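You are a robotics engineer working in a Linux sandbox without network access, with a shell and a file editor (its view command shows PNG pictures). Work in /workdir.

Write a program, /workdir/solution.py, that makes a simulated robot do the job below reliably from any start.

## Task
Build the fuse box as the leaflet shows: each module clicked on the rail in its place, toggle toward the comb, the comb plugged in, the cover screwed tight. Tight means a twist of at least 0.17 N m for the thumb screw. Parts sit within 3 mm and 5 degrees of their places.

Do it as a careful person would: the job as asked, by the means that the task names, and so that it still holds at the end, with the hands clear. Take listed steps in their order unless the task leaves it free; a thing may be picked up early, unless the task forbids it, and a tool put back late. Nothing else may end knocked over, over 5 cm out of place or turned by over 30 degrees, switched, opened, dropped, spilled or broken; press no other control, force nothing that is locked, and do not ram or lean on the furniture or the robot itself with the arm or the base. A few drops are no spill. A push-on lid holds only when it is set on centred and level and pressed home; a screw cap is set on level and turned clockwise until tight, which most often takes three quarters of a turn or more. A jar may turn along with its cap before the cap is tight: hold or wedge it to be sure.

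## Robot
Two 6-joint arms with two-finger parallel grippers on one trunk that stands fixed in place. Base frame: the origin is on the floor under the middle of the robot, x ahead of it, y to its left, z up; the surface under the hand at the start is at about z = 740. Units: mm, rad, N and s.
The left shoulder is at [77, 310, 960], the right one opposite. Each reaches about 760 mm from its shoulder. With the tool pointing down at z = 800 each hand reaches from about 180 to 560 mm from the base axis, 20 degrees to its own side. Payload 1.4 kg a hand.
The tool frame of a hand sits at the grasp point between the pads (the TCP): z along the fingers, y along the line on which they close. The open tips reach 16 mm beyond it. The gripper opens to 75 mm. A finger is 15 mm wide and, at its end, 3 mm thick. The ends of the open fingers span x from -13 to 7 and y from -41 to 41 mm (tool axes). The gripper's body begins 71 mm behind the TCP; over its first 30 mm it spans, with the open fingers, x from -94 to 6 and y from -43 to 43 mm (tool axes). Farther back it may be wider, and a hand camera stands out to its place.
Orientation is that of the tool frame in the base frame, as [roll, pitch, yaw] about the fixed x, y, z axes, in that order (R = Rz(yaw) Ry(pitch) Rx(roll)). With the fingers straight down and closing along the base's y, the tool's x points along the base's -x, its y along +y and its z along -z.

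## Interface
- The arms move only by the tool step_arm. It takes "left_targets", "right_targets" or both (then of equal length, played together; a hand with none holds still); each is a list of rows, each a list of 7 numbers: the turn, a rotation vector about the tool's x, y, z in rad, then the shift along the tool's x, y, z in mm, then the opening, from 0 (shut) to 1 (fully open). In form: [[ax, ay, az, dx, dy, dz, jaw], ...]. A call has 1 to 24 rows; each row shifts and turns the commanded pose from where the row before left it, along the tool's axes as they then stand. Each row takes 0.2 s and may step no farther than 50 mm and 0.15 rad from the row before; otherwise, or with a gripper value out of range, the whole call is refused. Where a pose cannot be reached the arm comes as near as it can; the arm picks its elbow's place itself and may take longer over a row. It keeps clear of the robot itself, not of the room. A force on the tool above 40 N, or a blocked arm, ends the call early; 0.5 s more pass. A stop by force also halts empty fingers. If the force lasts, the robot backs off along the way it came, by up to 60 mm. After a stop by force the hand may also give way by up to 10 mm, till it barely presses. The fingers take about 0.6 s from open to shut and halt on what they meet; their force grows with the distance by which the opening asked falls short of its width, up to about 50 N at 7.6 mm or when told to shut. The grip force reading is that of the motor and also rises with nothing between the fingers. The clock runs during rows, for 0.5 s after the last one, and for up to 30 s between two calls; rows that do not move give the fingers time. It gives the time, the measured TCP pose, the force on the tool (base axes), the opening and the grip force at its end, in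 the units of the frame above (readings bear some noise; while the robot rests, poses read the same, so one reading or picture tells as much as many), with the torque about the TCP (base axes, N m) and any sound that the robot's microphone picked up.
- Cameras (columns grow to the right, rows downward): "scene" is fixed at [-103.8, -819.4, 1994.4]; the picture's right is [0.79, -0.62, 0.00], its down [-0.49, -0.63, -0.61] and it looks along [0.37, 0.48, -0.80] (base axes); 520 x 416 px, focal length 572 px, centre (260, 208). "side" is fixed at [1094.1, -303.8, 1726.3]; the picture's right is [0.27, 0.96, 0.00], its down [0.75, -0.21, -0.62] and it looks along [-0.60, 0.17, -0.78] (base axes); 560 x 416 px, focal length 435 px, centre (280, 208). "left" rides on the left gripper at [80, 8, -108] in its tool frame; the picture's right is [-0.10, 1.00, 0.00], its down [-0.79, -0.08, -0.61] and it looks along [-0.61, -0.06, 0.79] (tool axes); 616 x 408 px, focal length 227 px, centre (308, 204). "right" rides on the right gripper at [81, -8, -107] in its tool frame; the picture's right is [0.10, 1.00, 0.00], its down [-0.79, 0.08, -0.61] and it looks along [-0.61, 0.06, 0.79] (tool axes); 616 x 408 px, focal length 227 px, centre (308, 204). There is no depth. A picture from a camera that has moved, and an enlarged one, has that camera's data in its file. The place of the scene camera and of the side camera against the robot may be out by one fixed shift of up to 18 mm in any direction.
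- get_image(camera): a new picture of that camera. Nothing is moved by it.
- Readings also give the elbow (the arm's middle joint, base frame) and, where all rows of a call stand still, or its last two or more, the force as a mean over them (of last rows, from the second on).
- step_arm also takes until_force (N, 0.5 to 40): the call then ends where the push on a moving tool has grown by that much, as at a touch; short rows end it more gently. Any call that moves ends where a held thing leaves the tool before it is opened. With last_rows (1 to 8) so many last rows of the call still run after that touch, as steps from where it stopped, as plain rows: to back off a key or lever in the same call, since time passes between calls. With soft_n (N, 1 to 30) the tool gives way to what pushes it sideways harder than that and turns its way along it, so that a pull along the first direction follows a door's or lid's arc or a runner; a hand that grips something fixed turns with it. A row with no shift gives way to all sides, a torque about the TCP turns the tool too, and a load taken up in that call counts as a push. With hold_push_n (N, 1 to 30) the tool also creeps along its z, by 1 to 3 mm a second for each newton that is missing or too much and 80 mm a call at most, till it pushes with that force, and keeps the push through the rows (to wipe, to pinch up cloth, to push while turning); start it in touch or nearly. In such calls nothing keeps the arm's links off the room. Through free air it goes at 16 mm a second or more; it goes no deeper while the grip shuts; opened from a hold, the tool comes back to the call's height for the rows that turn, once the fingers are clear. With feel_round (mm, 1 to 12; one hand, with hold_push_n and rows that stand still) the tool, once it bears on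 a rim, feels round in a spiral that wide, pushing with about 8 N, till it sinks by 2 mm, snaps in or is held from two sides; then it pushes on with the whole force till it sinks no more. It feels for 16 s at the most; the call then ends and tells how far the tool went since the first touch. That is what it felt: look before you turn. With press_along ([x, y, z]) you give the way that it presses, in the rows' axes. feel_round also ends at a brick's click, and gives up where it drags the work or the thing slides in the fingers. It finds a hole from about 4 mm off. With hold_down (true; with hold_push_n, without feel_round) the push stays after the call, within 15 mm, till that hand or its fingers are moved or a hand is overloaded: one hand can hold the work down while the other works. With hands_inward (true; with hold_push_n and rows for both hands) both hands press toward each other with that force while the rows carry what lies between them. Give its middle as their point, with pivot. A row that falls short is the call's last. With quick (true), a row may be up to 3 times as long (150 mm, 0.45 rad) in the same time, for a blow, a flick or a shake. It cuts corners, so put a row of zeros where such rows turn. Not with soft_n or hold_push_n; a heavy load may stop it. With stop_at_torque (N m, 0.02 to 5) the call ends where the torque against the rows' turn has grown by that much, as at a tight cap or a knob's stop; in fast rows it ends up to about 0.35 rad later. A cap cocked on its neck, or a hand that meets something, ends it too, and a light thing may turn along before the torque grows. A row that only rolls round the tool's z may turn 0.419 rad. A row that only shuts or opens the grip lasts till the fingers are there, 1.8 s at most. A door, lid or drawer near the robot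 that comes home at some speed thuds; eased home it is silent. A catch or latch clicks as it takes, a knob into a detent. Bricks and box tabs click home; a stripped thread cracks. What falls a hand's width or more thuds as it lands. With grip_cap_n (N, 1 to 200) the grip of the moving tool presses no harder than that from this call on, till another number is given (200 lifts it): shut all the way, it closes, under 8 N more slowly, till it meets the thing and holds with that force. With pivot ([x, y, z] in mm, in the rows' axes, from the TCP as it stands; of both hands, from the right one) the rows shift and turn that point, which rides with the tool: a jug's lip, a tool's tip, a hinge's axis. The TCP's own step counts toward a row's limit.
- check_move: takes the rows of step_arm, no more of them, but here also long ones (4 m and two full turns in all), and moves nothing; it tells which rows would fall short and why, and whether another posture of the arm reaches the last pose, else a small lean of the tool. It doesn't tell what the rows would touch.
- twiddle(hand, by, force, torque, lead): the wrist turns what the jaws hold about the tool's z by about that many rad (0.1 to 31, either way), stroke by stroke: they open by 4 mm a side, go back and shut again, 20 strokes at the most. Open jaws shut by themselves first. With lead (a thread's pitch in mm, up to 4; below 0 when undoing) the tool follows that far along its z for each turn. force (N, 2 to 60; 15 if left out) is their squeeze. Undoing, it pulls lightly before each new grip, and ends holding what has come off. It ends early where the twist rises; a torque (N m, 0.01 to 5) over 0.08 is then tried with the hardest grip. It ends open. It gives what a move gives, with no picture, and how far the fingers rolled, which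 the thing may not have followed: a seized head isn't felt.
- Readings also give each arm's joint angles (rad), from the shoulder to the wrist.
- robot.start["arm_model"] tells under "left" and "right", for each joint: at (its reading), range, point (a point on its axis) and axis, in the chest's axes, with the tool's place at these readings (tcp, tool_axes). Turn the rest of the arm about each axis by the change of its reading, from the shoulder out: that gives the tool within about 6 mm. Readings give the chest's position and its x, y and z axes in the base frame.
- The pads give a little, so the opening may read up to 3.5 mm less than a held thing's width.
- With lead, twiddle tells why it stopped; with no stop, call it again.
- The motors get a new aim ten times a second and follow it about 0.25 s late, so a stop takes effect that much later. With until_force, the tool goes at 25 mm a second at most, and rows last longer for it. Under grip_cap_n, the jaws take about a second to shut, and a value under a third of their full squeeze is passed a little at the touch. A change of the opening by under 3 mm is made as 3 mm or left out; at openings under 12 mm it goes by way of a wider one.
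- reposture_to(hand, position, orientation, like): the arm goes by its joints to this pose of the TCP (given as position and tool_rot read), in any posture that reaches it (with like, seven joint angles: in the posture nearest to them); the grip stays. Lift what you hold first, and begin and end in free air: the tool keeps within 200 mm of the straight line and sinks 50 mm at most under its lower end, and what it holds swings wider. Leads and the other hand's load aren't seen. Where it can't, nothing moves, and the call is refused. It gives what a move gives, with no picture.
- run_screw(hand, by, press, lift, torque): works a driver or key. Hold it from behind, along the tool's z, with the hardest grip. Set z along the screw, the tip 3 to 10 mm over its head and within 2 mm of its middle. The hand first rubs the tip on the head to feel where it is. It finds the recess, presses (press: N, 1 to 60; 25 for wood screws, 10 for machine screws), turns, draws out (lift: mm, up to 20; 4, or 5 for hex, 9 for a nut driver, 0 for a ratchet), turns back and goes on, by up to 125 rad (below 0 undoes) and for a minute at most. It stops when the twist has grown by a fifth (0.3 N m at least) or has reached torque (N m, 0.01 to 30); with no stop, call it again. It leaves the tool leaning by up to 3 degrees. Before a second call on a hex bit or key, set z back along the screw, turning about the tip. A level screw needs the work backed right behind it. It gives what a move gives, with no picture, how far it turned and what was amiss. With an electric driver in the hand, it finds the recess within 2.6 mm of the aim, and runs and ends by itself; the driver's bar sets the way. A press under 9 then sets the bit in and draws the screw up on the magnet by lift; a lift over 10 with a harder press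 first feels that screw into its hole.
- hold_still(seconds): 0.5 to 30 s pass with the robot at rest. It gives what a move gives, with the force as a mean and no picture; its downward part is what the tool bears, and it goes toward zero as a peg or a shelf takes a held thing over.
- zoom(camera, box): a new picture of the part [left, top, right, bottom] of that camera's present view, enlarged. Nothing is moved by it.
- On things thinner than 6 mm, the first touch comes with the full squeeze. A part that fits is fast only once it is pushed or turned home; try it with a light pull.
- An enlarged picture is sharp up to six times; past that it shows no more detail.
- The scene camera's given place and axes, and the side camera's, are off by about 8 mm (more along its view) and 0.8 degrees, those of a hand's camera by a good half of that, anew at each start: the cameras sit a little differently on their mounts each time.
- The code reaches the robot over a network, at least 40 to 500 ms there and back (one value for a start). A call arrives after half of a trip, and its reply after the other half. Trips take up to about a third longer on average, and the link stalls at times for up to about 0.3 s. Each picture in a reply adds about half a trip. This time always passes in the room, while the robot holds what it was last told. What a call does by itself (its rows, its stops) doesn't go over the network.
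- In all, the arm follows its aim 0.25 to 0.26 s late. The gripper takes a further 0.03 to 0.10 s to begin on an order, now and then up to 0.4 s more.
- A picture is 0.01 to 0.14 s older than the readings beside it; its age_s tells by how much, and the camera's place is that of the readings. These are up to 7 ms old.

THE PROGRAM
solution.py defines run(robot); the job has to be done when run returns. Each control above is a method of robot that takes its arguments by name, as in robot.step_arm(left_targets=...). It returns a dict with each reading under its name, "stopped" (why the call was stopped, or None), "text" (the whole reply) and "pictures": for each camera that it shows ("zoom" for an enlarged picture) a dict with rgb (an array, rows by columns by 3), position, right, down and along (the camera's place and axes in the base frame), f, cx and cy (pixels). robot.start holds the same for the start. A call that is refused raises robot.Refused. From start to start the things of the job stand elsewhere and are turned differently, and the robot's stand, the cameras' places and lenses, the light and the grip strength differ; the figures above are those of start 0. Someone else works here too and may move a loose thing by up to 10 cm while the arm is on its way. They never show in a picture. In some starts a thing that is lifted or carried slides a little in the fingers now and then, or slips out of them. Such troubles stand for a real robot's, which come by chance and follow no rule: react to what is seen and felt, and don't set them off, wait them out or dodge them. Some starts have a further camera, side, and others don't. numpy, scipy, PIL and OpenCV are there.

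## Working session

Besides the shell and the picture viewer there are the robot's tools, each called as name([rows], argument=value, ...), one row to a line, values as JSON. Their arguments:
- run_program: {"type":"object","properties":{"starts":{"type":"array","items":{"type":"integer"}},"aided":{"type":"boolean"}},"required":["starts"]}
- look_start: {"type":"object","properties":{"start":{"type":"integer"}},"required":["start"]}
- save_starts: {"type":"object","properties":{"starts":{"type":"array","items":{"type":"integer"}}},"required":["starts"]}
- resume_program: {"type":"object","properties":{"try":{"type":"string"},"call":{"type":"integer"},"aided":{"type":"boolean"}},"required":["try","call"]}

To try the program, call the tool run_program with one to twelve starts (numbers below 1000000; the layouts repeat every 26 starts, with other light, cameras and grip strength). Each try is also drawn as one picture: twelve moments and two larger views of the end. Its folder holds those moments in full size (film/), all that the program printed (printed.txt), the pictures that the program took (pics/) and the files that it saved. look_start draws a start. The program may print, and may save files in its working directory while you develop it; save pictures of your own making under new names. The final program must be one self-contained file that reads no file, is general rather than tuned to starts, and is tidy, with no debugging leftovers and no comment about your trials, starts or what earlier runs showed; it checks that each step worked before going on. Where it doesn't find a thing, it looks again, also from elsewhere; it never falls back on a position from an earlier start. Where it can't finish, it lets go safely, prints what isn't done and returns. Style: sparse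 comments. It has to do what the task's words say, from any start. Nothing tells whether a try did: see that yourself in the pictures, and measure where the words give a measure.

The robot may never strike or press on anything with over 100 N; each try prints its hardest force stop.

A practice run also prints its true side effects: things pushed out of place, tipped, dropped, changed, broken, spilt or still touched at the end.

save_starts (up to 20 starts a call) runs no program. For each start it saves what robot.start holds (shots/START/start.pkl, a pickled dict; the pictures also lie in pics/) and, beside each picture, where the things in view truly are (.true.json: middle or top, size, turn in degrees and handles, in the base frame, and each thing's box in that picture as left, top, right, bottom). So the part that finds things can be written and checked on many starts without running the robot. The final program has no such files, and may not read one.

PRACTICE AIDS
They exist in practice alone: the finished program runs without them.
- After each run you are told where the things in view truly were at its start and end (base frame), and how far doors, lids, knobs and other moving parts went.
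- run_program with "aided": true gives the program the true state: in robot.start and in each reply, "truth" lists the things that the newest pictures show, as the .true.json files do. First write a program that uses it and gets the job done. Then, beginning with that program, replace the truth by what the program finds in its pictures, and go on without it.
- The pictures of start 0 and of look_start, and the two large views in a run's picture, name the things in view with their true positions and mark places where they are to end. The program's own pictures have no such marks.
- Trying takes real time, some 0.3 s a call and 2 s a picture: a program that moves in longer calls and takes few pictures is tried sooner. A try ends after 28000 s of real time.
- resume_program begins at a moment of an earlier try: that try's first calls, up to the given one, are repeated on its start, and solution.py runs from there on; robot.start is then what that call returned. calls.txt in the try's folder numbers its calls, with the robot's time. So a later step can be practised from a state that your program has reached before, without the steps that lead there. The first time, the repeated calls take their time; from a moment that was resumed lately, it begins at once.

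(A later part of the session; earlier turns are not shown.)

```bash
cd /workdir; cat w/src/f_scene.py
```

```text
from e_arm import *

# ---------------------------------------------------------------- what is where

ANY_WAY = ([rot(X * a * DEG) @ rot(Y * b * DEG) for a in range(-90, 91, 30) for b in np.linspace(0, 360, 1 + int(11.9 * math.cos(a * DEG)), False)],
           [rot(X * a * DEG) for a in (25, 50, 70, 115, 150)])


class Thing:
    """mark: a paint that gives it away, where that lies, and its least and greatest area;
    rests: the ways it can lie, as turns about x and y, likeliest first; spins: its symmetry about z;
    twin: the axis of a half turn after which it looks much the same; goal: its place in the box."""

    def __init__(self, name, shape, mark=None, rests=((0, 0),), spins=1, twin=None, goal=None, weight=0.0):
        self.name, self.shape, self.mark, self.goal, self.weight = name, shape, mark, goal, weight
        self.rests = [rot(X * a * DEG) @ rot(Y * b * DEG) for a, b in rests]
        self.spins = [turn(Z * 2 * math.pi * k / spins) for k in range(spins)]
        self.twin = None if twin is None else turn(twin * math.pi, shape.middle)
        self.T, self.last, self.fast, self.seated, self.shunned = None, None, False, False, []

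    def lose(self, T):
        self.T, self.last = None, apply(T, self.shape.middle)

    def turns(self, rest):
        """Distinct orientations in one way of lying, a few millimetres apart."""
        full = 2 * math.pi / (len(self.spins) if abs(rest[2, 2]) > 0.99 else 1)
        steps = math.ceil(full / max(7 * DEG, min(30 * DEG, 9 / self.shape.radius)))
        return [rot(Z * full * k / steps) @ rest for k in range(steps)]

    @property
    def middle(self):
        return apply(self.T, self.shape.middle)

    def resting(self, R, xy, level=TABLE):
        middle = R @ self.shape.middle
        return pose((xy[0] - middle[0], xy[1] - middle[1], level - (self.shape.corners @ R[2]).min()), R)

    def reversal(self, view, T, others=()):
        """How much darker a view is where the part's black pieces would be if it were turned round."""
        if self.twin is None:
            return 0.0
        uv = view.project(apply(T, self.shape.corners))
        grid = np.stack(np.meshgrid(*np.linspace(uv.min(axis=0), uv.max(axis=0), 48).T), axis=-1).reshape(-1, 2)
        grid = grid[view.inside(grid)]
        if not len(grid):
            return 0.0
        rays, black = view.rays(grid), []
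        for U in (T, T @ self.twin):
            back = inv(U) @ view.eye.T
            depth, paint, _ = self.shape.cast(back[:3, 3], rays @ back[:3, :3].T, faces=True)
            black.append((paint == PAINT["black"]) & ~view.hidden(rays / np.maximum(depth, 1e-4)[:, None], others))
        light = view.sample(grid[:, None])[:, 0].max(axis=1) + 15
        own, turned = light[black[0] & ~black[1]], light[black[1] & ~black[0]]
        if min(len(own), len(turned)) < 4:
            return 0.0
        return math.log(np.median(own) / np.median(turned)) * min(1.0, min(len(own), len(turned)) / 25)

    def is_reversed(self, view, T, others=()):
        evidence = self.reversal(view, T, others)
        if evidence: print("reversal", self.name, evidence)
        return evidence > 0.3

    def flattened(self, T):
        """The pose turned to lie flat, if it nearly does."""
        up = max((R[2] @ S[:3, :3] for R in self.rests for S in self.spins), key=lambda v: v @ T[2, :3])
        if angle_between(up, T[2, :3]) > 11 * DEG:
            return None
        return turn(rotvec(swing(T[:3, :3] @ up, Z)), apply(T, self.shape.middle)) @ T


class Calibration:
    """Kalman filter over the joint offsets and camera tilts of both arms, with the box as the landmark."""

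    SPREAD = np.array([15, 30, 30, 40, 30, 40, 6, 6, 6]) / 1000
    JITTER = np.array([1.5, 1.5, 2.0, 2.0, 2.0, 2.0]) / 1000

    def __init__(self, arms, box):
        self.arms, self.box = arms, box
        self.P = np.diag(np.concatenate([self.SPREAD, self.SPREAD, [0, 0, 0]]) ** 2)
        self.forget_box()

    def forget_box(self):
        self.P[18:], self.P[:, 18:] = 0, 0
        self.P[18:, 18:] = np.diag([80, 80, 0.5]) ** 2

    def slopes(self, view, point):
        """How a point that is fixed to the camera moves with each unknown of its arm."""
        places, axes, T = view.arm.kin.chain(view.joints + view.arm.offset)
        places, axes = np.vstack([places] + [T[:3, 3]] * 3), np.vstack([axes, T[:3, :3].T])
        return np.vstack([np.cross(axes, point - places).T, axes.T])

    def doubt(self, view, point):
        own = 9 * self.arms.index(view.arm)
        J = self.slopes(view, point)[:3]
        return math.sqrt(np.trace(J @ self.P[own:own + 9, own:own + 9] @ J.T))

    def correct(self, view, seen):
        """Takes in where a view shows the box. Returns how surprising that was."""
        arm, box, own = view.arm, self.box, 9 * self.arms.index(view.arm)
        relative, about = inv(view.eye.T) @ seen.T, shift(*seen.about)
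        self.P[own:own + 6, own:own + 6] += np.eye(6) * 0.0005 ** 2
        offset, mount, place, d = arm.offset, arm.mount, box.T, np.zeros(21)
        for k in range(3):
            T = view.eye.T @ relative @ about
            J, H = self.slopes(view, T[:3, 3]), np.zeros((6, 21))
            H[:, own:own + 9], H[[0, 1, 5], [18, 19, 20]] = -J, 1
            noise = seen.covariance + (J[:, :6] * self.JITTER ** 2) @ J[:, :6].T + np.diag([0.4] * 3 + [0.003] * 3) ** 2
            error = pose_error(T, box.T @ about) + H @ d
            S = np.linalg.inv(H @ self.P @ H.T + noise)
            surprise = math.sqrt(error @ S @ error / 6)
            if k == 0 and surprise > 3.5:
                kept = self.P.copy()
                self.forget_box()
                S = np.linalg.inv(H @ self.P @ H.T + noise)
                if error @ S @ error / 6 > 10:
                    self.P = kept
                    return surprise
            gain = self.P @ H.T @ S
            d = gain @ error
            arm.offset, arm.mount = offset + d[own:own + 6], turn(d[own + 6:own + 9]) @ mount
            box.T = shift(d[18], d[19]) @ turn(Z * d[20], apply(place, seen.about)) @ place
            arm.aim_view(view)
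        other, d = self.arms[1 - own // 9], d[9 - own:18 - own]
        other.offset, other.mount = other.offset + d[:6], turn(d[6:]) @ other.mount
        self.P = self.P - gain @ H @ self.P
        self.P = (self.P + self.P.T) / 2
        return surprise


def levelled(T):
    return pose((*T[:2, 3], TABLE), rot(Z * heading(T[:3, 0])))


def shifted_guesses(view, shape, T, mm, turns, others):
    """Poses near T, best first, that a coarse search over shifts and turns suggests."""
    middle = apply(T, shape.middle)
    finder = Finder(view, shape, middle, mm)
    found = [finder.slide(turn(Z * deg * DEG, middle) @ T, others) for deg in turns]
    return [T for _, T in sorted(found, key=lambda f: -f[0])]


class Scene:
    def __init__(self, robot):
        self.arms = [Arm(robot, "left"), Arm(robot, "right")]
        self.box = Thing("box", BOX)
        self.boards = [Thing("breaker board", BREAKER_BOARD), Thing("cover board", COVER_BOARD)]
        self.bars = [Thing(c + " bar", BARS[c], (c, (0, 0, 18), 250, 3200), ((0, 0), (90, 0), (180, 0), (0, 90)), 2, X,
                           shift(e * SOCKET_X, SOCKET_Y, FLOOR)) for c, e in (("blue", -1), ("green", 1))]
        sides, ends = ((0, 90), (0, -90)), ((90, 0), (-90, 0))
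        self.module = Thing("earth leakage module", MODULE, ("white", (0, 0, 32), 1200, 11000), sides + ((0, 0),) + ends,
                            twin=Z, goal=shift(-3 * PITCH, RAIL_Y, SEAT), weight=1.5)
        self.breakers = [Thing(c + " breaker", BREAKERS[c], (c, (0, 0, 66), 100, 2200), ((0, 0),) + sides + ends,
                               twin=Z, goal=shift((k - 1.5) * PITCH, RAIL_Y, SEAT), weight=0.8) for k, c in enumerate(RATINGS)]
        self.comb = Thing("comb", COMB, ("black", (0, -10, 17), 350, 3800), ((90, 0), (0, 0), (-133, 0), (35, 0)),
                          goal=shift(PITCH / 2, RAIL_Y + PIN_Y, SEAT + SHOULDER - PIN_HOLE))
        self.cover = Thing("cover", COVER, ("yellow", (-85, 56, COVER_TOP), 70, 600),
                           goal=shift(0, 0, LID - COVER_TOP), weight=2.0)
        self.screws = [Thing("thumb screw", SCREW, ("black", (0, 0, 24), 170, 1000), ((0, 0), (180, 0), (90, 0)), 12,
                             goal=shift(e * POST_X, 0, LID - SHAFT)) for e in (-1, 1)]
        self.parts = self.bars + [self.module] + self.breakers + [self.comb, self.cover] + self.screws
        self.things = [self.box] + self.boards + self.parts
        self.calibration = Calibration(self.arms, self.box)
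        self.assembly = BOX

    def place_of(self, thing):
        for arm in self.arms:
            if arm.part is thing:
                return arm.T @ arm.grasp
        return self.box.T @ thing.goal if thing.seated else thing.T

    def solids(self, without=(), swell=0.0):
        known = [t for t in self.things if t not in without and self.place_of(t) is not None]
        return [(t.shape, self.place_of(t), swell) for t in known] + [(TRUNK, np.eye(4), swell)]

    def seat(self, thing, seated=True):
        """Counts a part as belonging to the box, by which the box is then seen too."""
        thing.seated = seated
        solids = BOX.solids + [s.moved(t.goal) for t in self.parts if t.seated for s in t.shape.solids]
        if self.cover.seated:
            solids = [s for s in solids if (np.abs(s.corners).max(axis=0) > (129, 84, LID - 1)).any()]
        self.assembly = Shape(solids)

    def loose(self, swell, without=()):
        return self.solids([self.box, *without] + [t for t in self.parts if t.seated], swell)

    def fit_box(self, view, T, mm, others):
        for reach in (mm, 4):
            guess = Guess(T, 20, 5, BOX.middle)
            fit([(view, self.assembly, guess, others)], reach)
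            T = guess.T
        score, count = agreement(view, self.assembly, T, others)
        return score * (count > 60), guess

    def see_box(self, view, mm=6.0):
        """Fits the box in a view and updates the calibration. Returns the box's pose as that view shows it."""
        box, others = self.box, self.loose(2.0)
        best, seen = 0.0, None
        for mm in (max(mm, min(60, 2.5 * self.calibration.doubt(view, box.middle))), 45):
            tries = shifted_guesses(view, self.assembly, box.T, mm, (0, -4, 4), others)[:2] + [box.T] if mm > 9 else [box.T]
            best, seen = max([(best, seen)] + [self.fit_box(view, T, min(mm, 12), others) for T in tries], key=lambda f: f[0])
            if best > 0.47:
                break
        if best < 0.35:
            print("box not seen", best)
            return None
        relative = inv(view.eye.T) @ seen.T
        before = pose_error(seen.T, box.T)
        surprise = self.calibration.correct(view, seen)
        print("box", view.arm.name, round(best, 2), "off", before[:3], before[3:] * 1000, "surprise", round(surprise, 1))
        return view.eye.T @ relative

    def ground(self, points, margin=2.0):
        """The height of the table, a board or the box under each point."""
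        floor = np.full(len(points), TABLE)
        inner = (COVER.high[:2], LID) if self.cover.seated else (COVER.high[:2] - 4, FLOOR)
        for thing, half, height in [(t, t.shape.high[:2], BOARD) for t in self.boards] + [(self.box, BOX.high[:2], BASE), (self.box, *inner)]:
            if thing.T is not None:
                floor[np.all(np.abs(apply(inv(thing.T), points)[:, :2]) < half - margin, axis=1)] = TABLE + height
        return floor

    def put_on_ground(self, thing):
        points = apply(thing.T, thing.shape.skin)
        sunk = (self.ground(points) - points[:, 2]).max()
        if abs(sunk) < 6:
            thing.T = shift(z=sunk) @ thing.T

    def dropped(self, thing, T, eye):
        """The pose moved along the line of sight until it rests on the table or a board."""
        ray, moved = apply(T, thing.shape.middle) - eye, T
        for _ in range(2):
            points = apply(moved, thing.shape.skin)
            floor = self.ground(points, 6) if thing in self.parts else TABLE
            moved = shift(*ray * (floor - points[:, 2]).max() / min(ray[2], -20)) @ moved
        return moved if abs(moved[2, 3] - T[2, 3]) < 18 else T

    def fit_resting(self, view, thing, T, mm, others):
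        """Fits a thing that may lean, and takes it to lie flat unless that fits worse."""
        shape, eye, score = thing.shape, view.eye.T[:3, 3], 0.0
        if thing in self.parts:
            free = Guess(self.dropped(thing, T, eye), (15, 15, 4), (5, 5, 12), shape.middle)
            fit([(view, shape, free, others)], mm)
            score, T, mm = agreement(view, shape, free.T, others)[0], free.T, 3
        flat = thing.flattened(T)
        if flat is not None:
            bound = Guess(self.dropped(thing, flat, eye), (15, 15, 2.5), (0.6, 0.6, 12), shape.middle)
            fit([(view, shape, bound, others)], mm)
            flat_score = agreement(view, shape, bound.T, others)[0]
            if flat_score > score - 0.04:
                return flat_score, bound.T
        return score, T

    def fit_leaning(self, view, thing, T, others):
        """Fits a part closely; where it shows poorly, also tries whether it leans on an edge."""
        found = [self.fit_resting(view, thing, T, 3, others)]
        if found[0][0] < 0.55 and thing in self.parts and np.ptp(self.ground(apply(T, thing.shape.corners))) > 0:
            for axis in T[:3, :3].T[np.abs(T[2, :3]) < 0.7]:
                for deg in (-13, 13):
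                    score, leaning = self.fit_resting(view, thing, turn(axis * deg * DEG, apply(T, thing.shape.middle)) @ T, 5, others)
                    found.append((score - 0.04, leaning))
        return max(found, key=lambda f: f[0])

    def track(self, view, thing, mm=6.0):
        """Corrects the pose of a resting thing. Returns how well the view shows it there."""
        others = self.solids([thing], 1.0)
        tries = [thing.T] + (shifted_guesses(view, thing.shape, thing.T, mm, (0, -10, 10), others)[:2] if mm > 6 else [])
        score, T = max((self.fit_resting(view, thing, T, min(mm, 5), others) for T in tries), key=lambda f: f[0])
        score, T = self.fit_leaning(view, thing, T, others)
        if thing.is_reversed(view, T, others):
            score, T = self.fit_resting(view, thing, T @ thing.twin, 3, others)
        print("track", thing.name, round(score, 2), pose_error(T, thing.T)[:3], "z", round(apply(T, thing.shape.corners)[:, 2].min(), 1))
        if score > 0.3:
            thing.T = T
        return score

    def track_around(self, view, thing):
        """Corrects the poses of whatever lies close to a thing."""
        for near in self.boards + self.parts:
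            if near is not thing and near.T is not None and self.place_of(near) is near.T:
                if clearance([(near.shape, near.T)], [(thing.shape, thing.T)], 35) < 35:
                    others, shape = self.solids([near], 1.0), near.shape
                    guess = Guess(near.T, (8, 8, 4), (0.4, 0.4, 2), np.clip(apply(inv(near.T), thing.middle), shape.low, shape.high))
                    fit([(view, shape, guess, others)], 11)
                    score, count = agreement(view, shape, guess.T, others)
                    print("around", near.name, score, count, agreement(view, shape, near.T, others)[0], guess.offset()[:3])
                    snap(view, [(shape, guess.T, others)], "around " + near.name)
                    if count > 40 and score > max(0.28, agreement(view, shape, near.T, others)[0] + 0.05):
                        near.T = levelled(guess.T) if near in self.boards else guess.T
                        if near in self.parts:
                            self.put_on_ground(near)

    def see_held(self, view):
        """Corrects the pose of the part in the fingers. Returns how well the view shows it there."""
        arm = view.arm
        shape, own, others = arm.part.shape, copy.copy(view), [(self.assembly, inv(arm.T) @ self.box.T, 0.0)]
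        own.eye = Guess(arm.mount)
        before = agreement(own, shape, arm.grasp, others)[0]
        found = [(before + 0.035, arm.grasp)]
        for mm, slid in ((3, 0), (8, 0), (6, 7), (6, 13)):
            if slid and max(f[0] for f in found) > 0.45:
                break
            T = shift(*-slid * arm.T[2, :3]) @ arm.grasp
            for reach in (mm, 2):
                guess = Guess(T, (mm, 0.7, mm), (1.5, 1.5 * mm, 1.5), apply(inv(T), (0, 0, 6)))
                fit([(own, shape, guess, others)], reach)
                T = guess.T
            found.append((agreement(own, shape, T, others)[0] - (mm + 2 * slid) / 500, T))
        score, T = max(found, key=lambda f: f[0])
        print("held", arm.part.name, before, score, pose_error(T, arm.grasp) * [1, 1, 1, 57, 57, 57])
        if score > 0.28:
            arm.grasp = T
        return score

    @staticmethod
    def see_offered(view, back, T, mm):
        """Fits a part that one hand holds out to the other, in the taker's view and by the taker's fingers
        in the giver's. Returns the score and the part's pose."""
        taker, giver, shape = view.arm, back.arm, back.arm.part.shape
        M, hand, tips = inv(giver.mount) @ giver.grasp, inv(giver.mount), fingers(taker.width)
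        offer = Shape([s.moved(M) for s in shape.solids] + [s.moved(hand) for s in fingers(giver.width).solids])
        expected, found = T @ inv(M), []
        for start in [expected] + (shifted_guesses(view, offer, expected, mm, (0,), []) if mm > 6 else []):
            eye = back.eye = Guess(expected, 5, 2, apply(M, shape.middle))
            eye.T = start
            for reach in (min(mm, 8), 3):
                palm, near = [(PALM, eye.T @ hand, 2.0)], [(shape, eye.T @ M, 1.0), (PALM, taker.T, 2.0)]
                fit([(view, offer, eye, palm), (back, tips, Guess(taker.T), near)], reach)
            scores = agreement(view, offer, eye.T, palm)[0], agreement(back, tips, taker.T, near)[0]
            found.append((scores[0] + 0.5 * scores[1], scores, eye.T))
        _, scores, back.eye.T = max(found, key=lambda f: f[0])
        snap(view, [(offer, back.eye.T, palm)], "offered")
        snap(back, [(tips, taker.T, near)], "offered")
        print("offered", *scores, pose_error(back.eye.T @ M, T) * [1, 1, 1, 57, 57, 57])
        return max(scores), back.eye.T @ M

    def search(self, view, thing, uv, mm, others, rests, level=TABLE + 6):
        """For each way of lying, the best pose of a thing whose mark shows near a pixel, with its score."""
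        shape, point, tries = thing.shape, thing.mark[1], []
        finder = Finder(view, shape, view.on_level(uv, level + point[2]), mm)
        for rank, rest in enumerate(rests):
            for R in thing.turns(rest):
                T = thing.resting(R, (0, 0), level)
                mark = apply(T, point)
                score, T = finder.slide(shift(*view.on_level(uv, mark[2]) - mark) @ T, others)
                tries.append((score, rank, T))
        tries.sort(key=lambda t: -t[0])
        found = []
        for rank in [r for r in range(len(rests)) if r < len(thing.rests) or r in list(dict.fromkeys(t[1] for t in tries))[:8]]:
            own = [T for score, r, T in tries if r == rank and score > max(0.04, (0.75 if rank else 0.55) * tries[0][0])]
            fits = [self.fit_resting(view, thing, T, np.clip(shape.radius / 8, 3, 14), others) for T in own[:2 if rank else 4]]
            for _, T in sorted(fits, key=lambda f: -f[0])[:1 if rank else 2]:
                score, T = self.fit_resting(view, thing, T, 3, others)
                if 0.2 < score < 0.45:
                    score, T = self.fit_leaning(view, thing, T, others)
                found.append((score, 0.04 * min(rank, 2), T))
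        return found

    def sightings(self, views, thing, others):
        """Patches that may be a thing's mark and that no known thing accounts for, the best seen first."""
        paint, point, least, most = thing.mark
        known = [(s, T, 3.0) for s, T, _ in others if s not in (BREAKER_BOARD, COVER_BOARD)]
        out = []
        for view in views:
            for uv, area in view.blobs(paint):
                p = view.on_level(uv, TABLE + 6 + point[2])
                scale, ray = view.scale(p), unit(p - view.eye.T[:3, 3])
                if not (120 < p[0] < 800 and abs(p[1]) < 740 and least < area / scale ** 2 < most):
                    continue
                if view.inside(uv) and not view.hidden(1.5 * apply(inv(view.eye.T), [p]), known)[0]:
                    rim = view.project(p + min(thing.shape.radius, 110) * np.array([X, -X, Y, -Y, 0.5 * Z, 0 * Z]))
                    shown = view.inside(rim) & ~view.hidden(view.rays(rim) * 400, [])
                    out.append((min(scale, 2.4) * ray[2] ** 2 * shown.mean() ** 2, view, uv, p))
        return sorted(out, key=lambda s: -s[0])

    @staticmethod
    def shown_at(view, thing, others, T=None):
        """The pose of a thing as one view shows it."""
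        guess = Guess(thing.T if T is None else T, (5, 5, 3), 0.8, thing.shape.middle)
        fit([(view, thing.shape, guess, others)], 7)
        return guess.T

    def support(self, views, thing, T, others):
        """How well all views together bear out a pose."""
        total, weight = 0.0, 0.35
        for view in views:
            outline = Outline(view, thing.shape, T, others)
            if outline.count > 15:
                score, count = agreement(view, thing.shape, self.shown_at(view, thing, others, T), others)
                share = min(1.0, count / 120) * min(1.0, view.scale(T[:3, 3]) / 1.7) * outline.shown
                share *= view.inside(view.project(apply(T, thing.shape.skin))).mean()
                total, weight = total + share * score, weight + share
        return total / weight

    def weigh(self, views, thing, found, others):
        """The pose among those found in one view that all views bear out best, with its score."""
        top = max((score for score, _, _ in found), default=0)
        return max([(self.support(views, thing, T, others) - penalty, T) for score, penalty, T in found
                    if score > max(0.28, top - 0.1) and clearance([(thing.shape, shift(z=4) @ T)], others) > -5],
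                   key=lambda f: f[0], default=(0.0, None))

    def accept(self, views, thing, score, T, others):
        if score > 0.2:
            thing.T = T
            if thing.twin is not None and sum(thing.reversal(view, self.shown_at(view, thing, others), others) for view in views) > 0.1:
                thing.T = thing.T @ thing.twin
        print("detect", thing.name, round(score, 2), T is not None and (apply(T, thing.shape.middle), T[2, :3]))
        return score

    def detect(self, views, thing, rests=None):
        """Finds a part in any of the views. Returns how well they show it."""
        others, best, tried = self.solids([thing], 1.0), (0.0, None), []
        for _, view, uv, p in self.sightings(views, thing, others)[:16]:
            near = [v for v, q in tried if np.linalg.norm(p - q) < 32]
            if view in near or len(near) > 2:
                continue
            tried.append((view, p))
            found = self.search(view, thing, uv, 16, others, rests or thing.rests)
            best = max(best, self.weigh(views, thing, found, others), key=lambda f: f[0])
            if best[0] > 0.42:
                break
        return self.accept(views, thing, *best, others)

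    def rummage(self, views, thing):
        """Finds a part that has fallen and may lie any way round, also in the box or on other things."""
        others = self.solids([thing], 1.0)
        best = (0.0, None) if thing.T is None else (self.support(views, thing, thing.T, others) + 0.02, thing.T)
        around = thing.last + np.array(list(itertools.product((-45, 0, 45), (-45, 0, 45), [0])))
        tops = [apply(T, s.corners)[:, 2].max() for s, T, _ in others if s is not TRUNK and s.distance(apply(inv(T), around * [1, 1, 0] + [0, 0, TABLE + 60]), 30).min() < 25]
        levels = [self.ground(around).max() + 5] + [top - 12 for top in [max(tops, default=0)] if top > self.ground(around).max() + 35]
        tries = [(view, uv, 20, TABLE + 10) for _, view, uv, _ in self.sightings(views, thing, others)[:3]]
        tries += [(view, view.project([*thing.last[:2], level + 15]), 85, level) for view in views[:3] for level in levels]
        for view, uv, mm, level in tries:
            if best[0] < 0.42 and view.inside(uv):
                found = self.search(view, thing, uv, mm, others, thing.rests + ANY_WAY[thing.shape is SCREW], level)
                best = max(best, self.weigh(views, thing, found, others), key=lambda f: f[0])
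        return self.accept(views, thing, *best, others)

    def recheck(self, view, near):
        """Forgets the loose parts near a place that a view should show and does not."""
        for thing in self.parts:
            if thing.T is not None and self.place_of(thing) is thing.T and not thing.fast:
                others = self.solids([thing], 1.0)
                outline = Outline(view, thing.shape, thing.T, others)
                if np.linalg.norm((thing.middle - near)[:2]) < 190 and outline.count > 50 and outline.shown > 0.5:
                    score = agreement(view, thing.shape, self.shown_at(view, thing, others), others)[0]
                    if score < 0.3 and self.track(view, thing, 12) < 0.3:
                        thing.lose(thing.T)

    def sweep(self, views, thing, near, facing, others):
        """The likeliest poses, view by view, of a large thing that stands on the table near a place."""
        near = np.array([*near[:2], TABLE + BOARD])
        for view in views:
            if view.inside(view.project(near), -100):
                finder = Finder(view, thing.shape, near, 50)
                tries = [finder.slide(thing.resting(rot(Z * (facing + deg * DEG)), near[:2] + (x, y)), others)
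                         for x, y, deg in itertools.product((-80, 0, 80), (-80, 0, 80), range(-20, 21, 5))]
                for _, T in sorted(tries, key=lambda f: -f[0])[:4]:
                    yield view, T

    def detect_box(self, views):
        best = 0.35
        for near in itertools.product((620, 400), (0, -200, 200)):
            for view, T in self.sweep(views, self.box, near, -math.pi / 2, []):
                score, guess = self.fit_box(view, T, 14, [])
                if score > best:
                    best, self.box.T = score, levelled(guess.T)
            if self.box.T is not None:
                break
        print("detect box", round(best, 2))

    def detect_board(self, views, board, near):
        others = self.solids([board], 1.0)
        found = [self.fit_resting(view, board, self.fit_resting(view, board, T, 14, others)[1], 5, others)
                 for view, T in self.sweep(views, board, near, heading(self.box.T[:3, 0]), others)]
        found = [(self.support(views, board, T, others), T) for _, T in sorted(found, key=lambda f: -f[0])[:6]]
        score, T = max(found, key=lambda f: f[0], default=(0, None))
        if score > 0.15:
            board.T = levelled(T)
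        print("detect", board.name, round(score, 2))

    def refine(self, views, thing):
        """Fits a known part anew in the view that shows it best."""
        others = self.solids([thing], 1.0)
        self.track(max(views, key=lambda v: Outline(v, thing.shape, thing.T, others, most=2000).count), thing)

    def balance(self, views):
        """Takes the colour cast out of each camera, by the white floor of the box."""
        floor = apply(self.box.T, list(itertools.product(range(-95, 96, 5), (-60, -50, -40, 15, 22), [FLOOR])))
        for arm in self.arms:
            own, colours = [v for v in views if v.arm is arm], [np.zeros((0, 3))]
            for view in own:
                uv = view.project(floor)
                uv = uv[view.inside(uv) & ~view.hidden(apply(inv(view.eye.T), floor), [])].astype(int)
                colours.append(view.rgb[uv[:, 1], uv[:, 0]])
            colours = np.vstack(colours)
            colours = colours[colours.max(axis=1) < 240]
            if len(colours) > 40:
                white = np.median(colours, axis=0)
                arm.gains = np.array([0.96, 1.005, 1.035]) * white.mean() / white
            for view in own:
                view.balance(arm.gains)

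    def calibrate(self, views):
        for view in views:
            view.arm.aim_view(view)
            if view.inside(view.project(self.box.middle), -50):
                self.see_box(view, 15)
        for view in views:
            view.arm.aim_view(view)

    def detect_all(self, views):
        """Looks for everything that is not yet known."""
        tall = [t for t in [self.cover] + self.breakers if t.T is None]
        for thing in tall:
            self.detect(views, thing, thing.rests[:1])
        for board, on_it in zip(self.boards, (self.breakers, [self.cover])):
            middles = [t.middle for t in on_it if t.T is not None]
            if board.T is None and middles:
                self.detect_board(views, board, np.mean(middles, axis=0) + 50 * (Y if len(on_it) == 1 else X))
        for thing in tall:
            if thing.T is not None:
                self.refine(views, thing)
        for thing in self.parts:
            if thing.T is None:
                self.detect(views, thing, thing.rests[:2] if thing in self.bars else None)
```

```bash
cd /workdir; grep "== STATE" runs/031_start0/log.txt | tail -3; grep "== STATE" runs/031_start2/log.txt | tail -2; free -m; df -h /workdir | tail -1; du -sh runs
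```

```text
[1007] == STATE trouble t 1479.5 cpu 118.81 wall 1720.32
[1041] == STATE trouble t 1548.4 cpu 125.5 wall 1802.63
[1069] == STATE crash t 1611.2 cpu 131.16 wall 1877.73
[178] == STATE holding t 336.6 cpu 36.79 wall 338.72
[215] == STATE screw t 604.6 cpu 38.3 wall 548.79
               total        used        free      shared  buff/cache   available
Mem:            3984         352        3526          13         342        3632
Swap:              0           0           0
/dev/vda        252G  4.9G   77G   7% /
3.4G	runs
```

run_program(starts=[0,1,2,3,4,5,6,7,9,13])

```text
start 0: the program ran to its end; ended at 1994 s after 1236 calls; force stops 0; side effects: none; picture: runs/042_start0/film.png
truly, at the start (base frame, mm): fuse box middle [613.0, -129.0, 785.0], turned -88.0 degrees; neutral bar middle [628.0, 413.0, 754.0], turned -138.0 degrees; earth bar middle [695.0, 91.0, 754.0], turned -92.0 degrees; busbar comb middle [425.0, -260.0, 756.0], turned -73.0 degrees; fuse box cover middle [596.0, -546.0, 785.0], turned -93.0 degrees; earth leakage module middle [581.0, 152.0, 766.0], turned -97.0 degrees; rail breaker middle [405.0, 229.0, 792.0], turned -97.0 degrees; rail breaker middle [422.0, 372.0, 792.0], turned -97.0 degrees; rail breaker middle [527.0, 263.0, 792.0], turned -97.0 degrees; rail breaker middle [521.0, 215.0, 792.0], turned -97.0 degrees; rail breaker middle [417.0, 324.0, 792.0], turned -97.0 degrees; rail breaker middle [411.0, 277.0, 792.0], turned -97.0 degrees; thumb screw middle [383.0, -149.0, 755.0], turned -94.0 degrees; thumb screw middle [314.0, -272.0, 755.0], turned 6.0 degrees; cover board middle [516.0, -450.0, 754.0], turned -93.0 degrees; breaker board middle [508.0, 289.0, 749.0], turned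 -97.0 degrees
truly, at the end (base frame, mm): fuse box middle [343.0, -7.0, 785.0], turned -91.0 degrees; neutral bar middle [403.0, 37.0, 776.0], turned 89.0 degrees; earth bar middle [400.0, -54.0, 776.0], turned 89.0 degrees; busbar comb middle [295.0, -15.0, 817.0], turned -91.0 degrees; fuse box cover middle [343.0, -7.0, 813.0], turned -91.0 degrees; earth leakage module middle [333.0, 47.0, 803.0], turned -91.0 degrees; rail breaker middle [332.0, 20.0, 803.0], turned -91.0 degrees; rail breaker middle [332.0, 2.0, 803.0], turned -92.0 degrees; rail breaker middle [331.0, -16.0, 803.0], turned -91.0 degrees; rail breaker middle [331.0, -34.0, 803.0], turned -91.0 degrees; rail breaker middle [330.0, -52.0, 803.0], turned -91.0 degrees; rail breaker middle [330.0, -70.0, 803.0], turned -91.0 degrees; thumb screw middle [341.0, -117.0, 833.0], turned -5.0 degrees; thumb screw middle [346.0, 103.0, 833.0], turned -108.0 degrees; cover board middle [516.0, -450.0, 754.0], turned -93.0 degrees; breaker board middle [508.0, 289.0, 749.0], turned -97.0 degrees
seated|13

start 1: the program ran to its end; ended at 2402 s after 1540 calls; force stops 0; side effects: none; picture: runs/042_start1/film.png
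truly, at the start (base frame, mm): fuse box middle [620.0, -70.0, 785.0], turned -90.0 degrees; neutral bar middle [513.0, 180.0, 754.0], turned -103.0 degrees; earth bar middle [580.0, 442.0, 766.0], turned 1.0 degrees; busbar comb middle [306.0, -181.0, 749.0], turned -165.0 degrees; fuse box cover middle [508.0, -553.0, 785.0], turned -17.0 degrees; earth leakage module middle [653.0, 149.0, 758.0], turned -60.0 degrees; rail breaker middle [425.0, 270.0, 792.0], turned -89.0 degrees; rail breaker middle [423.0, 414.0, 792.0], turned -89.0 degrees; rail breaker middle [541.0, 320.0, 792.0], turned -89.0 degrees; rail breaker middle [542.0, 272.0, 792.0], turned -89.0 degrees; rail breaker middle [424.0, 366.0, 792.0], turned -89.0 degrees; rail breaker middle [424.0, 318.0, 792.0], turned -89.0 degrees; thumb screw middle [402.0, -140.0, 755.0], turned 80.0 degrees; thumb screw middle [453.0, -92.0, 755.0], turned -96.0 degrees; breaker board middle [519.0, 344.0, 749.0], turned -89.0 degrees; cover board middle [493.0, -415.0, 754.0], turned -95.0 degrees
truly, at the end (base frame, mm): fuse box middle [352.0, -24.0, 785.0], turned -91.0 degrees; neutral bar middle [411.0, 21.0, 776.0], turned -91.0 degrees; earth bar middle [409.0, -71.0, 776.0], turned -91.0 degrees; busbar comb middle [304.0, -33.0, 817.0], turned -91.0 degrees; fuse box cover middle [352.0, -25.0, 813.0], turned -91.0 degrees; earth leakage module middle [341.0, 30.0, 803.0], turned -91.0 degrees; rail breaker middle [341.0, 3.0, 803.0], turned -91.0 degrees; rail breaker middle [340.0, -33.0, 803.0], turned -91.0 degrees; rail breaker middle [340.0, -15.0, 803.0], turned -92.0 degrees; rail breaker middle [339.0, -51.0, 803.0], turned -91.0 degrees; rail breaker middle [339.0, -69.0, 803.0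], turned -91.0 degrees; rail breaker middle [339.0, -87.0, 803.0], turned -91.0 degrees; thumb screw middle [350.0, -134.0, 833.0], turned -122.0 degrees; thumb screw middle [354.0, 86.0, 833.0], turned -48.0 degrees; cover board middle [493.0, -415.0, 754.0], turned -95.0 degrees; breaker board middle [519.0, 344.0, 749.0], turned -89.0 degrees
seated|13

start 2: the program ran to its end; ended at 2157 s after 1134 calls; force stops 0; side effects: none; picture: runs/042_start2/film.png
truly, at the start (base frame, mm): fuse box middle [620.0, -70.0, 785.0], turned -90.0 degrees; neutral bar middle [689.0, 144.0, 754.0], turned 166.0 degrees; earth bar middle [539.0, 178.0, 754.0], turned 91.0 degrees; busbar comb middle [417.0, -130.0, 749.0], turned -18.0 degrees; fuse box cover middle [514.0, -485.0, 788.0], turned -82.0 degrees; earth leakage module middle [635.0, 288.0, 770.0], turned -58.0 degrees; rail breaker middle [416.0, 265.0, 792.0], turned -85.0 degrees; rail breaker middle [403.0, 409.0, 792.0], turned -85.0 degrees; rail breaker middle [528.0, 323.0, 792.0], turned -85.0 degrees; rail breaker middle [532.0, 275.0, 792.0], turned -85.0 degrees; rail breaker middle [407.0, 361.0, 792.0], turned -85.0 degrees; rail breaker middle [411.0, 313.0, 792.0], turned -85.0 degrees; thumb screw middle [468.0, -260.0, 767.0], turned 63.0 degrees; thumb screw middle [565.0, -274.0, 767.0], turned 148.0 degrees; cover board middle [543.0, -384.0, 754.0], turned -88.0 degrees; breaker board middle [504.0, 345.0, 749.0], turned -85.0 degrees
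truly, at the end (base frame, mm): fuse box middle [357.0, -1.0, 785.0], turned -91.0 degrees; neutral bar middle [415.0, 45.0, 776.0], turned 89.0 degrees; earth bar middle [415.0, -48.0, 776.0], turned 90.0 degrees; busbar comb middle [283.0, -240.0, 749.0], turned 91.0 degrees; fuse box cover middle [514.0, -485.0, 788.0], turned -82.0 degrees; earth leakage module middle [346.0, 53.0, 803.0], turned -91.0 degrees; rail breaker middle [345.0, 26.0, 803.0], turned -91.0 degrees; rail breaker middle [345.0, -10.0, 803.0], turned -91.0 degrees; rail breaker middle [345.0, 8.0, 803.0], turned -91.0 degrees; rail breaker middle [345.0, -46.0, 803.0], turned -91.0 degrees; rail breaker middle [345.0, -28.0, 803.0], turned -91.0 degrees; rail breaker middle [344.0, -64.0, 803.0], turned -91.0 degrees; thumb screw middle [468.0, -260.0, 767.0], turned 63.0 degrees; thumb screw middle [565.0, -274.0, 767.0], turned 148.0 degrees; breaker board middle [504.0, 345.0, 749.0], turned -85.0 degrees; cover board middle [543.0, -384.0, 754.0], turned -88.0 degrees
seated|9|[939] the fingers missed the comb.|[978] the fingers missed the comb.|[1012] the fingers missed the comb.|[1048] the fingers missed the comb.|[1080] the fingers missed the comb.|[1111] the fingers missed the comb.

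start 3: the program ran to its end; ended at 610 s after 338 calls; force stops 0; side effects: none; picture: runs/042_start3/film.png
truly, at the start (base frame, mm): fuse box middle [608.0, -64.0, 785.0], turned -88.0 degrees; neutral bar middle [326.0, 227.0, 754.0], turned 124.0 degrees; earth bar middle [627.0, 299.0, 766.0], turned 125.0 degrees; busbar comb middle [363.0, -96.0, 749.0], turned 104.0 degrees; fuse box cover middle [528.0, -491.0, 787.0], turned -10.0 degrees; earth leakage module middle [737.0, 347.0, 758.0], turned 11.0 degrees; rail breaker middle [420.0, 261.0, 792.0], turned -89.0 degrees; rail breaker middle [417.0, 405.0, 792.0], turned -89.0 degrees; rail breaker middle [536.0, 310.0, 792.0], turned -89.0 degrees; rail breaker middle [537.0, 262.0, 792.0], turned -89.0 degrees; rail breaker middle [418.0, 357.0, 792.0], turned -89.0 degrees; rail breaker middle [419.0, 309.0, 792.0], turned -89.0 degrees; thumb screw middle [384.0, -212.0, 755.0], turned -28.0 degrees; thumb screw middle [463.0, -227.0, 755.0], turned -55.0 degrees; breaker board middle [513.0, 334.0, 749.0], turned -89.0 degrees; cover board middle [515.0, -413.0, 754.0], turned -99.0 degrees
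truly, at the end (base frame, mm): fuse box middle [345.0, 11.0, 785.0], turned -90.0 degrees; neutral bar middle [403.0, 57.0, 776.0], turned 90.0 degrees; earth bar middle [404.0, -34.0, 776.0], turned 90.0 degrees; busbar comb middle [312.0, -270.0, 749.0], turned 81.0 degrees; fuse box cover middle [528.0, -491.0, 787.0], turned -10.0 degrees; earth leakage module middle [790.0, 346.0, 758.0], turned 5.0 degrees; rail breaker middle [420.0, 261.0, 792.0], turned -89.0 degrees; rail breaker middle [417.0, 405.0, 792.0], turned -89.0 degrees; rail breaker middle [536.0, 310.0, 792.0], turned -89.0 degrees; rail breaker middle [537.0, 262.0, 792.0], turned -89.0 degrees; rail breaker middle [418.0, 357.0, 792.0], turned -89.0 degrees; rail breaker middle [419.0, 309.0, 792.0], turned -89.0 degrees; thumb screw middle [384.0, -212.0, 755.0], turned -28.0 degrees; thumb screw middle [463.0, -227.0, 755.0], turned -55.0 degrees; cover board middle [515.0, -413.0, 754.0], turned -99.0 degrees; breaker board middle [513.0, 334.0, 749.0], turned -89.0 degrees
seated|2|[282] found no way to handle the earth leakage module.|[292] found no way to handle the earth leakage module.|[302] found no way to handle the earth leakage module.|[312] found no way to handle the earth leakage module.|[322] found no way to handle the earth leakage module.|[332] found no way to handle the earth leakage module.

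start 4: the program ran to its end; ended at 1838 s after 1052 calls; force stops 0; side effects: none; picture: runs/042_start4/film.png
truly, at the start (base frame, mm): fuse box middle [670.0, -120.0, 785.0], turned -90.0 degrees; neutral bar middle [742.0, 405.0, 754.0], turned -76.0 degrees; earth bar middle [615.0, 123.0, 754.0], turned -57.0 degrees; busbar comb middle [462.0, -179.0, 749.0], turned 84.0 degrees; fuse box cover middle [560.0, -567.0, 788.0], turned -176.0 degrees; earth leakage module middle [497.0, 48.0, 758.0], turned -128.0 degrees; rail breaker middle [459.0, 220.0, 792.0], turned -89.0 degrees; rail breaker middle [458.0, 364.0, 792.0], turned -89.0 degrees; rail breaker middle [576.0, 269.0, 792.0], turned -89.0 degrees; rail breaker middle [576.0, 221.0, 792.0], turned -89.0 degrees; rail breaker middle [458.0, 316.0, 792.0], turned -89.0 degrees; rail breaker middle [459.0, 268.0, 792.0], turned -89.0 degrees; thumb screw middle [387.0, -103.0, 755.0], turned 95.0 degrees; thumb screw middle [387.0, -213.0, 755.0], turned 146.0 degrees; cover board middle [548.0, -464.0, 754.0], turned -79.0 degrees; breaker board middle [554.0, 293.0, 749.0], turned -89.0 degrees
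truly, at the end (base frame, mm): fuse box middle [356.0, -16.0, 785.0], turned -94.0 degrees; neutral bar middle [418.0, 26.0, 776.0], turned 85.0 degrees; earth bar middle [411.0, -66.0, 776.0], turned 86.0 degrees; busbar comb middle [301.0, -485.0, 749.0], turned -1.0 degrees; fuse box cover middle [560.0, -567.0, 788.0], turned -176.0 degrees; earth leakage module middle [348.0, 39.0, 803.0], turned -94.0 degrees; rail breaker middle [346.0, 11.0, 803.0], turned -94.0 degrees; rail breaker middle [345.0, -6.0, 803.0], turned -95.0 degrees; rail breaker middle [343.0, -24.0, 803.0], turned -95.0 degrees; rail breaker middle [342.0, -42.0, 803.0], turned -94.0 degrees; rail breaker middle [314.0, 235.0, 780.0], turned -95.0 degrees; rail breaker middle [459.0, 268.0, 792.0], turned -89.0 degrees; thumb screw middle [321.0, -396.0, 752.0], turned 94.0 degrees; thumb screw middle [314.0, -295.0, 749.0], turned -122.0 degrees; cover board middle [548.0, -464.0, 754.0], turned -79.0 degrees; breaker board middle [554.0, 293.0, 749.0], turned -89.0 degrees
seated|7|[879] the yellow breaker could not be lined up with its place.|[900] something was in the way.|[928] the yellow breaker could not be lined up with its place.|[965] the yellow breaker could not be lined up with its place.|[1010] the yellow breaker could not be lined up with its place.|[1033] something was in the way.

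start 5: the program ran to its end; ended at 2092 s after 1304 calls; force stops 0; side effects: none; picture: runs/042_start5/film.png
truly, at the start (base frame, mm): fuse box middle [595.0, -43.0, 785.0], turned -92.0 degrees; neutral bar middle [621.0, 475.0, 746.0], turned -58.0 degrees; earth bar middle [455.0, 478.0, 746.0], turned 34.0 degrees; busbar comb middle [289.0, -112.0, 749.0], turned -101.0 degrees; fuse box cover middle [475.0, -472.0, 788.0], turned 67.0 degrees; earth leakage module middle [714.0, 340.0, 758.0], turned 156.0 degrees; rail breaker middle [424.0, 271.0, 792.0], turned -93.0 degrees; rail breaker middle [431.0, 415.0, 792.0], turned -93.0 degrees; rail breaker middle [543.0, 313.0, 792.0], turned -93.0 degrees; rail breaker middle [541.0, 265.0, 792.0], turned -93.0 degrees; rail breaker middle [429.0, 367.0, 792.0], turned -93.0 degrees; rail breaker middle [427.0, 319.0, 792.0], turned -93.0 degrees; thumb screw middle [362.0, -249.0, 755.0], turned -161.0 degrees; thumb screw middle [433.0, -234.0, 755.0], turned -152.0 degrees; breaker board middle [523.0, 338.0, 749.0], turned -93.0 degrees; cover board middle [515.0, -393.0, 754.0], turned -94.0 degrees
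truly, at the end (base frame, mm): fuse box middle [348.0, 17.0, 785.0], turned -89.0 degrees; neutral bar middle [405.0, 64.0, 776.0], turned -89.0 degrees; earth bar middle [407.0, -29.0, 776.0], turned -89.0 degrees; busbar comb middle [300.0, 6.0, 817.0], turned -89.0 degrees; fuse box cover middle [348.0, 16.0, 813.0], turned -89.0 degrees; earth leakage module middle [335.0, 71.0, 803.0], turned -89.0 degrees; rail breaker middle [335.0, 43.0, 803.0], turned -89.0 degrees; rail breaker middle [336.0, 7.0, 803.0], turned -89.0 degrees; rail breaker middle [335.0, 26.0, 803.0], turned -89.0 degrees; rail breaker middle [336.0, -29.0, 803.0], turned -89.0 degrees; rail breaker middle [336.0, -11.0, 803.0], turned -89.0 degrees; rail breaker middle [337.0, -47.0, 803.0], turned -89.0 degrees; thumb screw middle [349.0, -93.0, 833.0], turned 155.0 degrees; thumb screw middle [346.0, 127.0, 833.0], turned -176.0 degrees; cover board middle [515.0, -393.0, 754.0], turned -94.0 degrees; breaker board middle [523.0, 338.0, 749.0], turned -93.0 degrees
seated|13|[1067] the fingers lost the thumb screw.|[1118] the fingers lost the thumb screw.

start 6: the program ran to its end; ended at 2591 s after 1498 calls; force stops 0; side effects: none; picture: runs/042_start6/film.png
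truly, at the start (base frame, mm): fuse box middle [670.0, -120.0, 785.0], turned -90.0 degrees; neutral bar middle [695.0, 324.0, 766.0], turned -43.0 degrees; earth bar middle [661.0, 444.0, 754.0], turned -68.0 degrees; busbar comb middle [476.0, -47.0, 749.0], turned -62.0 degrees; fuse box cover middle [508.0, -552.0, 788.0], turned -86.0 degrees; earth leakage module middle [608.0, 111.0, 758.0], turned 1.0 degrees; rail breaker middle [459.0, 224.0, 792.0], turned -88.0 degrees; rail breaker middle [454.0, 368.0, 792.0], turned -88.0 degrees; rail breaker middle [574.0, 276.0, 792.0], turned -88.0 degrees; rail breaker middle [576.0, 228.0, 792.0], turned -88.0 degrees; rail breaker middle [456.0, 320.0, 792.0], turned -88.0 degrees; rail breaker middle [457.0, 272.0, 792.0], turned -88.0 degrees; thumb screw middle [352.0, -198.0, 755.0], turned -93.0 degrees; thumb screw middle [361.0, -124.0, 755.0], turned -145.0 degrees; breaker board middle [551.0, 299.0, 749.0], turned -88.0 degrees
truly, at the end (base frame, mm): fuse box middle [329.0, 19.0, 785.0], turned -92.0 degrees; neutral bar middle [389.0, 62.0, 776.0], turned 88.0 degrees; earth bar middle [386.0, -29.0, 776.0], turned 88.0 degrees; busbar comb middle [281.0, 12.0, 817.0], turned -92.0 degrees; fuse box cover middle [329.0, 19.0, 813.0], turned -92.0 degrees; earth leakage module middle [320.0, 74.0, 803.0], turned -92.0 degrees; rail breaker middle [318.0, 46.0, 803.0], turned -92.0 degrees; rail breaker middle [318.0, 28.0, 803.0], turned -92.0 degrees; rail breaker middle [317.0, 10.0, 803.0], turned -92.0 degrees; rail breaker middle [316.0, -8.0, 803.0], turned -92.0 degrees; rail breaker middle [316.0, -26.0, 803.0], turned -92.0 degrees; rail breaker middle [315.0, -44.0, 803.0], turned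 -92.0 degrees; thumb screw middle [334.0, 129.0, 833.0], turned 26.0 degrees; thumb screw middle [325.0, -91.0, 833.0], turned -130.0 degrees; cover board middle [546.0, -460.0, 754.0], turned -99.0 degrees
seated|13|[265] found no way to go on with the blue bar.

start 7: the program ran to its end; ended at 2643 s after 1647 calls; force stops 0; side effects: none; picture: runs/042_start7/film.png
truly, at the start (base frame, mm): fuse box middle [608.0, -66.0, 785.0], turned -92.0 degrees; neutral bar middle [668.0, 377.0, 763.0], turned 167.0 degrees; earth bar middle [650.0, 126.0, 754.0], turned -158.0 degrees; busbar comb middle [621.0, -329.0, 766.0], turned -6.0 degrees; fuse box cover middle [507.0, -445.0, 788.0], turned 172.0 degrees; earth leakage module middle [666.0, 483.0, 764.0], turned 88.0 degrees; rail breaker middle [420.0, 270.0, 792.0], turned -89.0 degrees; rail breaker middle [417.0, 414.0, 792.0], turned -89.0 degrees; rail breaker middle [536.0, 321.0, 792.0], turned -89.0 degrees; rail breaker middle [537.0, 273.0, 792.0], turned -89.0 degrees; rail breaker middle [418.0, 366.0, 792.0], turned -89.0 degrees; rail breaker middle [419.0, 318.0, 792.0], turned -89.0 degrees; thumb screw middle [410.0, -116.0, 755.0], turned 163.0 degrees; thumb screw middle [532.0, -276.0, 767.0], turned 175.0 degrees; breaker board middle [513.0, 344.0, 749.0], turned -89.0 degrees; cover board middle [543.0, -416.0, 754.0], turned -96.0 degrees
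truly, at the end (base frame, mm): fuse box middle [334.0, -39.0, 785.0], turned -92.0 degrees; neutral bar middle [394.0, 6.0, 776.0], turned 88.0 degrees; earth bar middle [391.0, -87.0, 776.0], turned 88.0 degrees; busbar comb middle [286.0, -47.0, 817.0], turned -92.0 degrees; fuse box cover middle [334.0, -38.0, 813.0], turned -92.0 degrees; earth leakage module middle [324.0, 16.0, 803.0], turned -92.0 degrees; rail breaker middle [323.0, -11.0, 803.0], turned -92.0 degrees; rail breaker middle [322.0, -47.0, 803.0], turned -92.0 degrees; rail breaker middle [323.0, -29.0, 803.0], turned -92.0 degrees; rail breaker middle [322.0, -65.0, 803.0], turned -92.0 degrees; rail breaker middle [321.0, -83.0, 803.0], turned -92.0 degrees; rail breaker middle [321.0, -101.0, 803.0], turned -92.0 degrees; thumb screw middle [331.0, -149.0, 833.0], turned 141.0 degrees; thumb screw middle [338.0, 71.0, 833.0], turned 175.0 degrees; breaker board middle [513.0, 344.0, 749.0], turned -89.0 degrees; cover board middle [543.0, -416.0, 754.0], turned -96.0 degrees
seated|13|[166] found no way to go on with the blue bar.|[209] found no way to go on with the blue bar.|[257] found no way to go on with the blue bar.|[312] found no way to go on with the blue bar.|[359] found no way to go on with the blue bar.|[757] something was in the way.

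start 9: the program ran to its end; ended at 3424 s after 2540 calls; force stops 0; side effects: none; picture: runs/042_start9/film.png
truly, at the start (base frame, mm): fuse box middle [608.0, -125.0, 785.0], turned -88.0 degrees; neutral bar middle [708.0, 225.0, 754.0], turned -96.0 degrees; earth bar middle [688.0, 392.0, 746.0], turned 138.0 degrees; busbar comb middle [354.0, -176.0, 749.0], turned -155.0 degrees; fuse box cover middle [584.0, -554.0, 788.0], turned -44.0 degrees; earth leakage module middle [636.0, 85.0, 758.0], turned -103.0 degrees; rail breaker middle [430.0, 200.0, 792.0], turned -87.0 degrees; rail breaker middle [421.0, 344.0, 792.0], turned -87.0 degrees; rail breaker middle [544.0, 255.0, 792.0], turned -87.0 degrees; rail breaker middle [547.0, 207.0, 792.0], turned -87.0 degrees; rail breaker middle [424.0, 296.0, 792.0], turned -87.0 degrees; rail breaker middle [427.0, 248.0, 792.0], turned -87.0 degrees; thumb screw middle [440.0, -134.0, 755.0], turned -119.0 degrees; thumb screw middle [703.0, -388.0, 767.0], turned -144.0 degrees; breaker board middle [520.0, 278.0, 749.0], turned -87.0 degrees
truly, at the end (base frame, mm): fuse box middle [335.0, -15.0, 785.0], turned -90.0 degrees; neutral bar middle [393.0, 31.0, 776.0], turned 90.0 degrees; earth bar middle [393.0, -61.0, 776.0], turned -90.0 degrees; busbar comb middle [287.0, -24.0, 817.0], turned -90.0 degrees; fuse box cover middle [340.0, -7.0, 819.0], turned -91.0 degrees; earth leakage module middle [323.0, 39.0, 803.0], turned -90.0 degrees; rail breaker middle [323.0, 12.0, 803.0], turned -90.0 degrees; rail breaker middle [323.0, -24.0, 803.0], turned -90.0 degrees; rail breaker middle [323.0, -6.0, 803.0], turned -90.0 degrees; rail breaker middle [323.0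, -42.0, 803.0], turned -90.0 degrees; rail breaker middle [323.0, -60.0, 803.0], turned -90.0 degrees; rail breaker middle [323.0, -78.0, 803.0], turned -90.0 degrees; thumb screw middle [331.0, -474.0, 749.0], turned -106.0 degrees; thumb screw middle [703.0, -388.0, 767.0], turned -144.0 degrees; cover board middle [540.0, -466.0, 754.0], turned -102.0 degrees; breaker board middle [520.0, 277.0, 749.0], turned -87.0 degrees
seated|9|[1691] the comb was not found.|[1855] the comb was not found.|[2019] the comb was not found.|[2183] the comb was not found.|[2347] the comb was not found.|[2535] the comb was not found.

start 13: the program ran to its end; ended at 6500 s after 2834 calls; force stops 0; side effects: none; picture: runs/042_start13/film.png
truly, at the start (base frame, mm): fuse box middle [595.0, -119.0, 785.0], turned -95.0 degrees; neutral bar middle [464.0, 429.0, 754.0], turned -134.0 degrees; earth bar middle [532.0, 151.0, 754.0], turned 26.0 degrees; busbar comb middle [358.0, -260.0, 749.0], turned -46.0 degrees; fuse box cover middle [618.0, -564.0, 785.0], turned 93.0 degrees; earth leakage module middle [689.0, 367.0, 766.0], turned 0.0 degrees; rail breaker middle [425.0, 208.0, 792.0], turned -90.0 degrees; rail breaker middle [425.0, 352.0, 792.0], turned -90.0 degrees; rail breaker middle [542.0, 256.0, 792.0], turned -90.0 degrees; rail breaker middle [542.0, 208.0, 792.0], turned -90.0 degrees; rail breaker middle [425.0, 304.0, 792.0], turned -90.0 degrees; rail breaker middle [425.0, 256.0, 792.0], turned -90.0 degrees; thumb screw middle [746.0, -350.0, 755.0], turned -153.0 degrees; thumb screw middle [425.0, -507.0, 767.0], turned -111.0 degrees; breaker board middle [520.0, 280.0, 749.0], turned -90.0 degrees; cover board middle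 [533.0, -471.0, 754.0], turned -82.0 degrees
truly, at the end (base frame, mm): fuse box middle [338.0, -3.0, 785.0], turned -89.0 degrees; neutral bar middle [395.0, 44.0, 776.0], turned 91.0 degrees; earth bar middle [396.0, -48.0, 776.0], turned -89.0 degrees; busbar comb middle [290.0, -12.0, 817.0], turned -89.0 degrees; fuse box cover middle [338.0, -2.0, 813.0], turned -89.0 degrees; earth leakage module middle [325.0, 51.0, 803.0], turned -89.0 degrees; rail breaker middle [325.0, 24.0, 803.0], turned -89.0 degrees; rail breaker middle [326.0, 6.0, 803.0], turned -90.0 degrees; rail breaker middle [326.0, -12.0, 803.0], turned -89.0 degrees; rail breaker middle [326.0, -48.0, 803.0], turned -89.0 degrees; rail breaker middle [326.0, -30.0, 803.0], turned -89.0 degrees; rail breaker middle [327.0, -66.0, 803.0], turned -89.0 degrees; thumb screw middle [333.0, 103.0, 847.0], turned 175.0 degrees; thumb screw middle [425.0, -507.0, 767.0], turned -111.0 degrees; cover board middle [533.0, -471.0, 754.0], turned -82.0 degrees
seated|11|[1600] the thumb screw would not get tight.|[1897] the thumb screw would not get tight.|[2183] the thumb screw would not get tight.|[2201] the thumb screw does not stand in its hole.|[2549] the thumb screw would not get tight.|[2826] the thumb screw would not get tight.
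```

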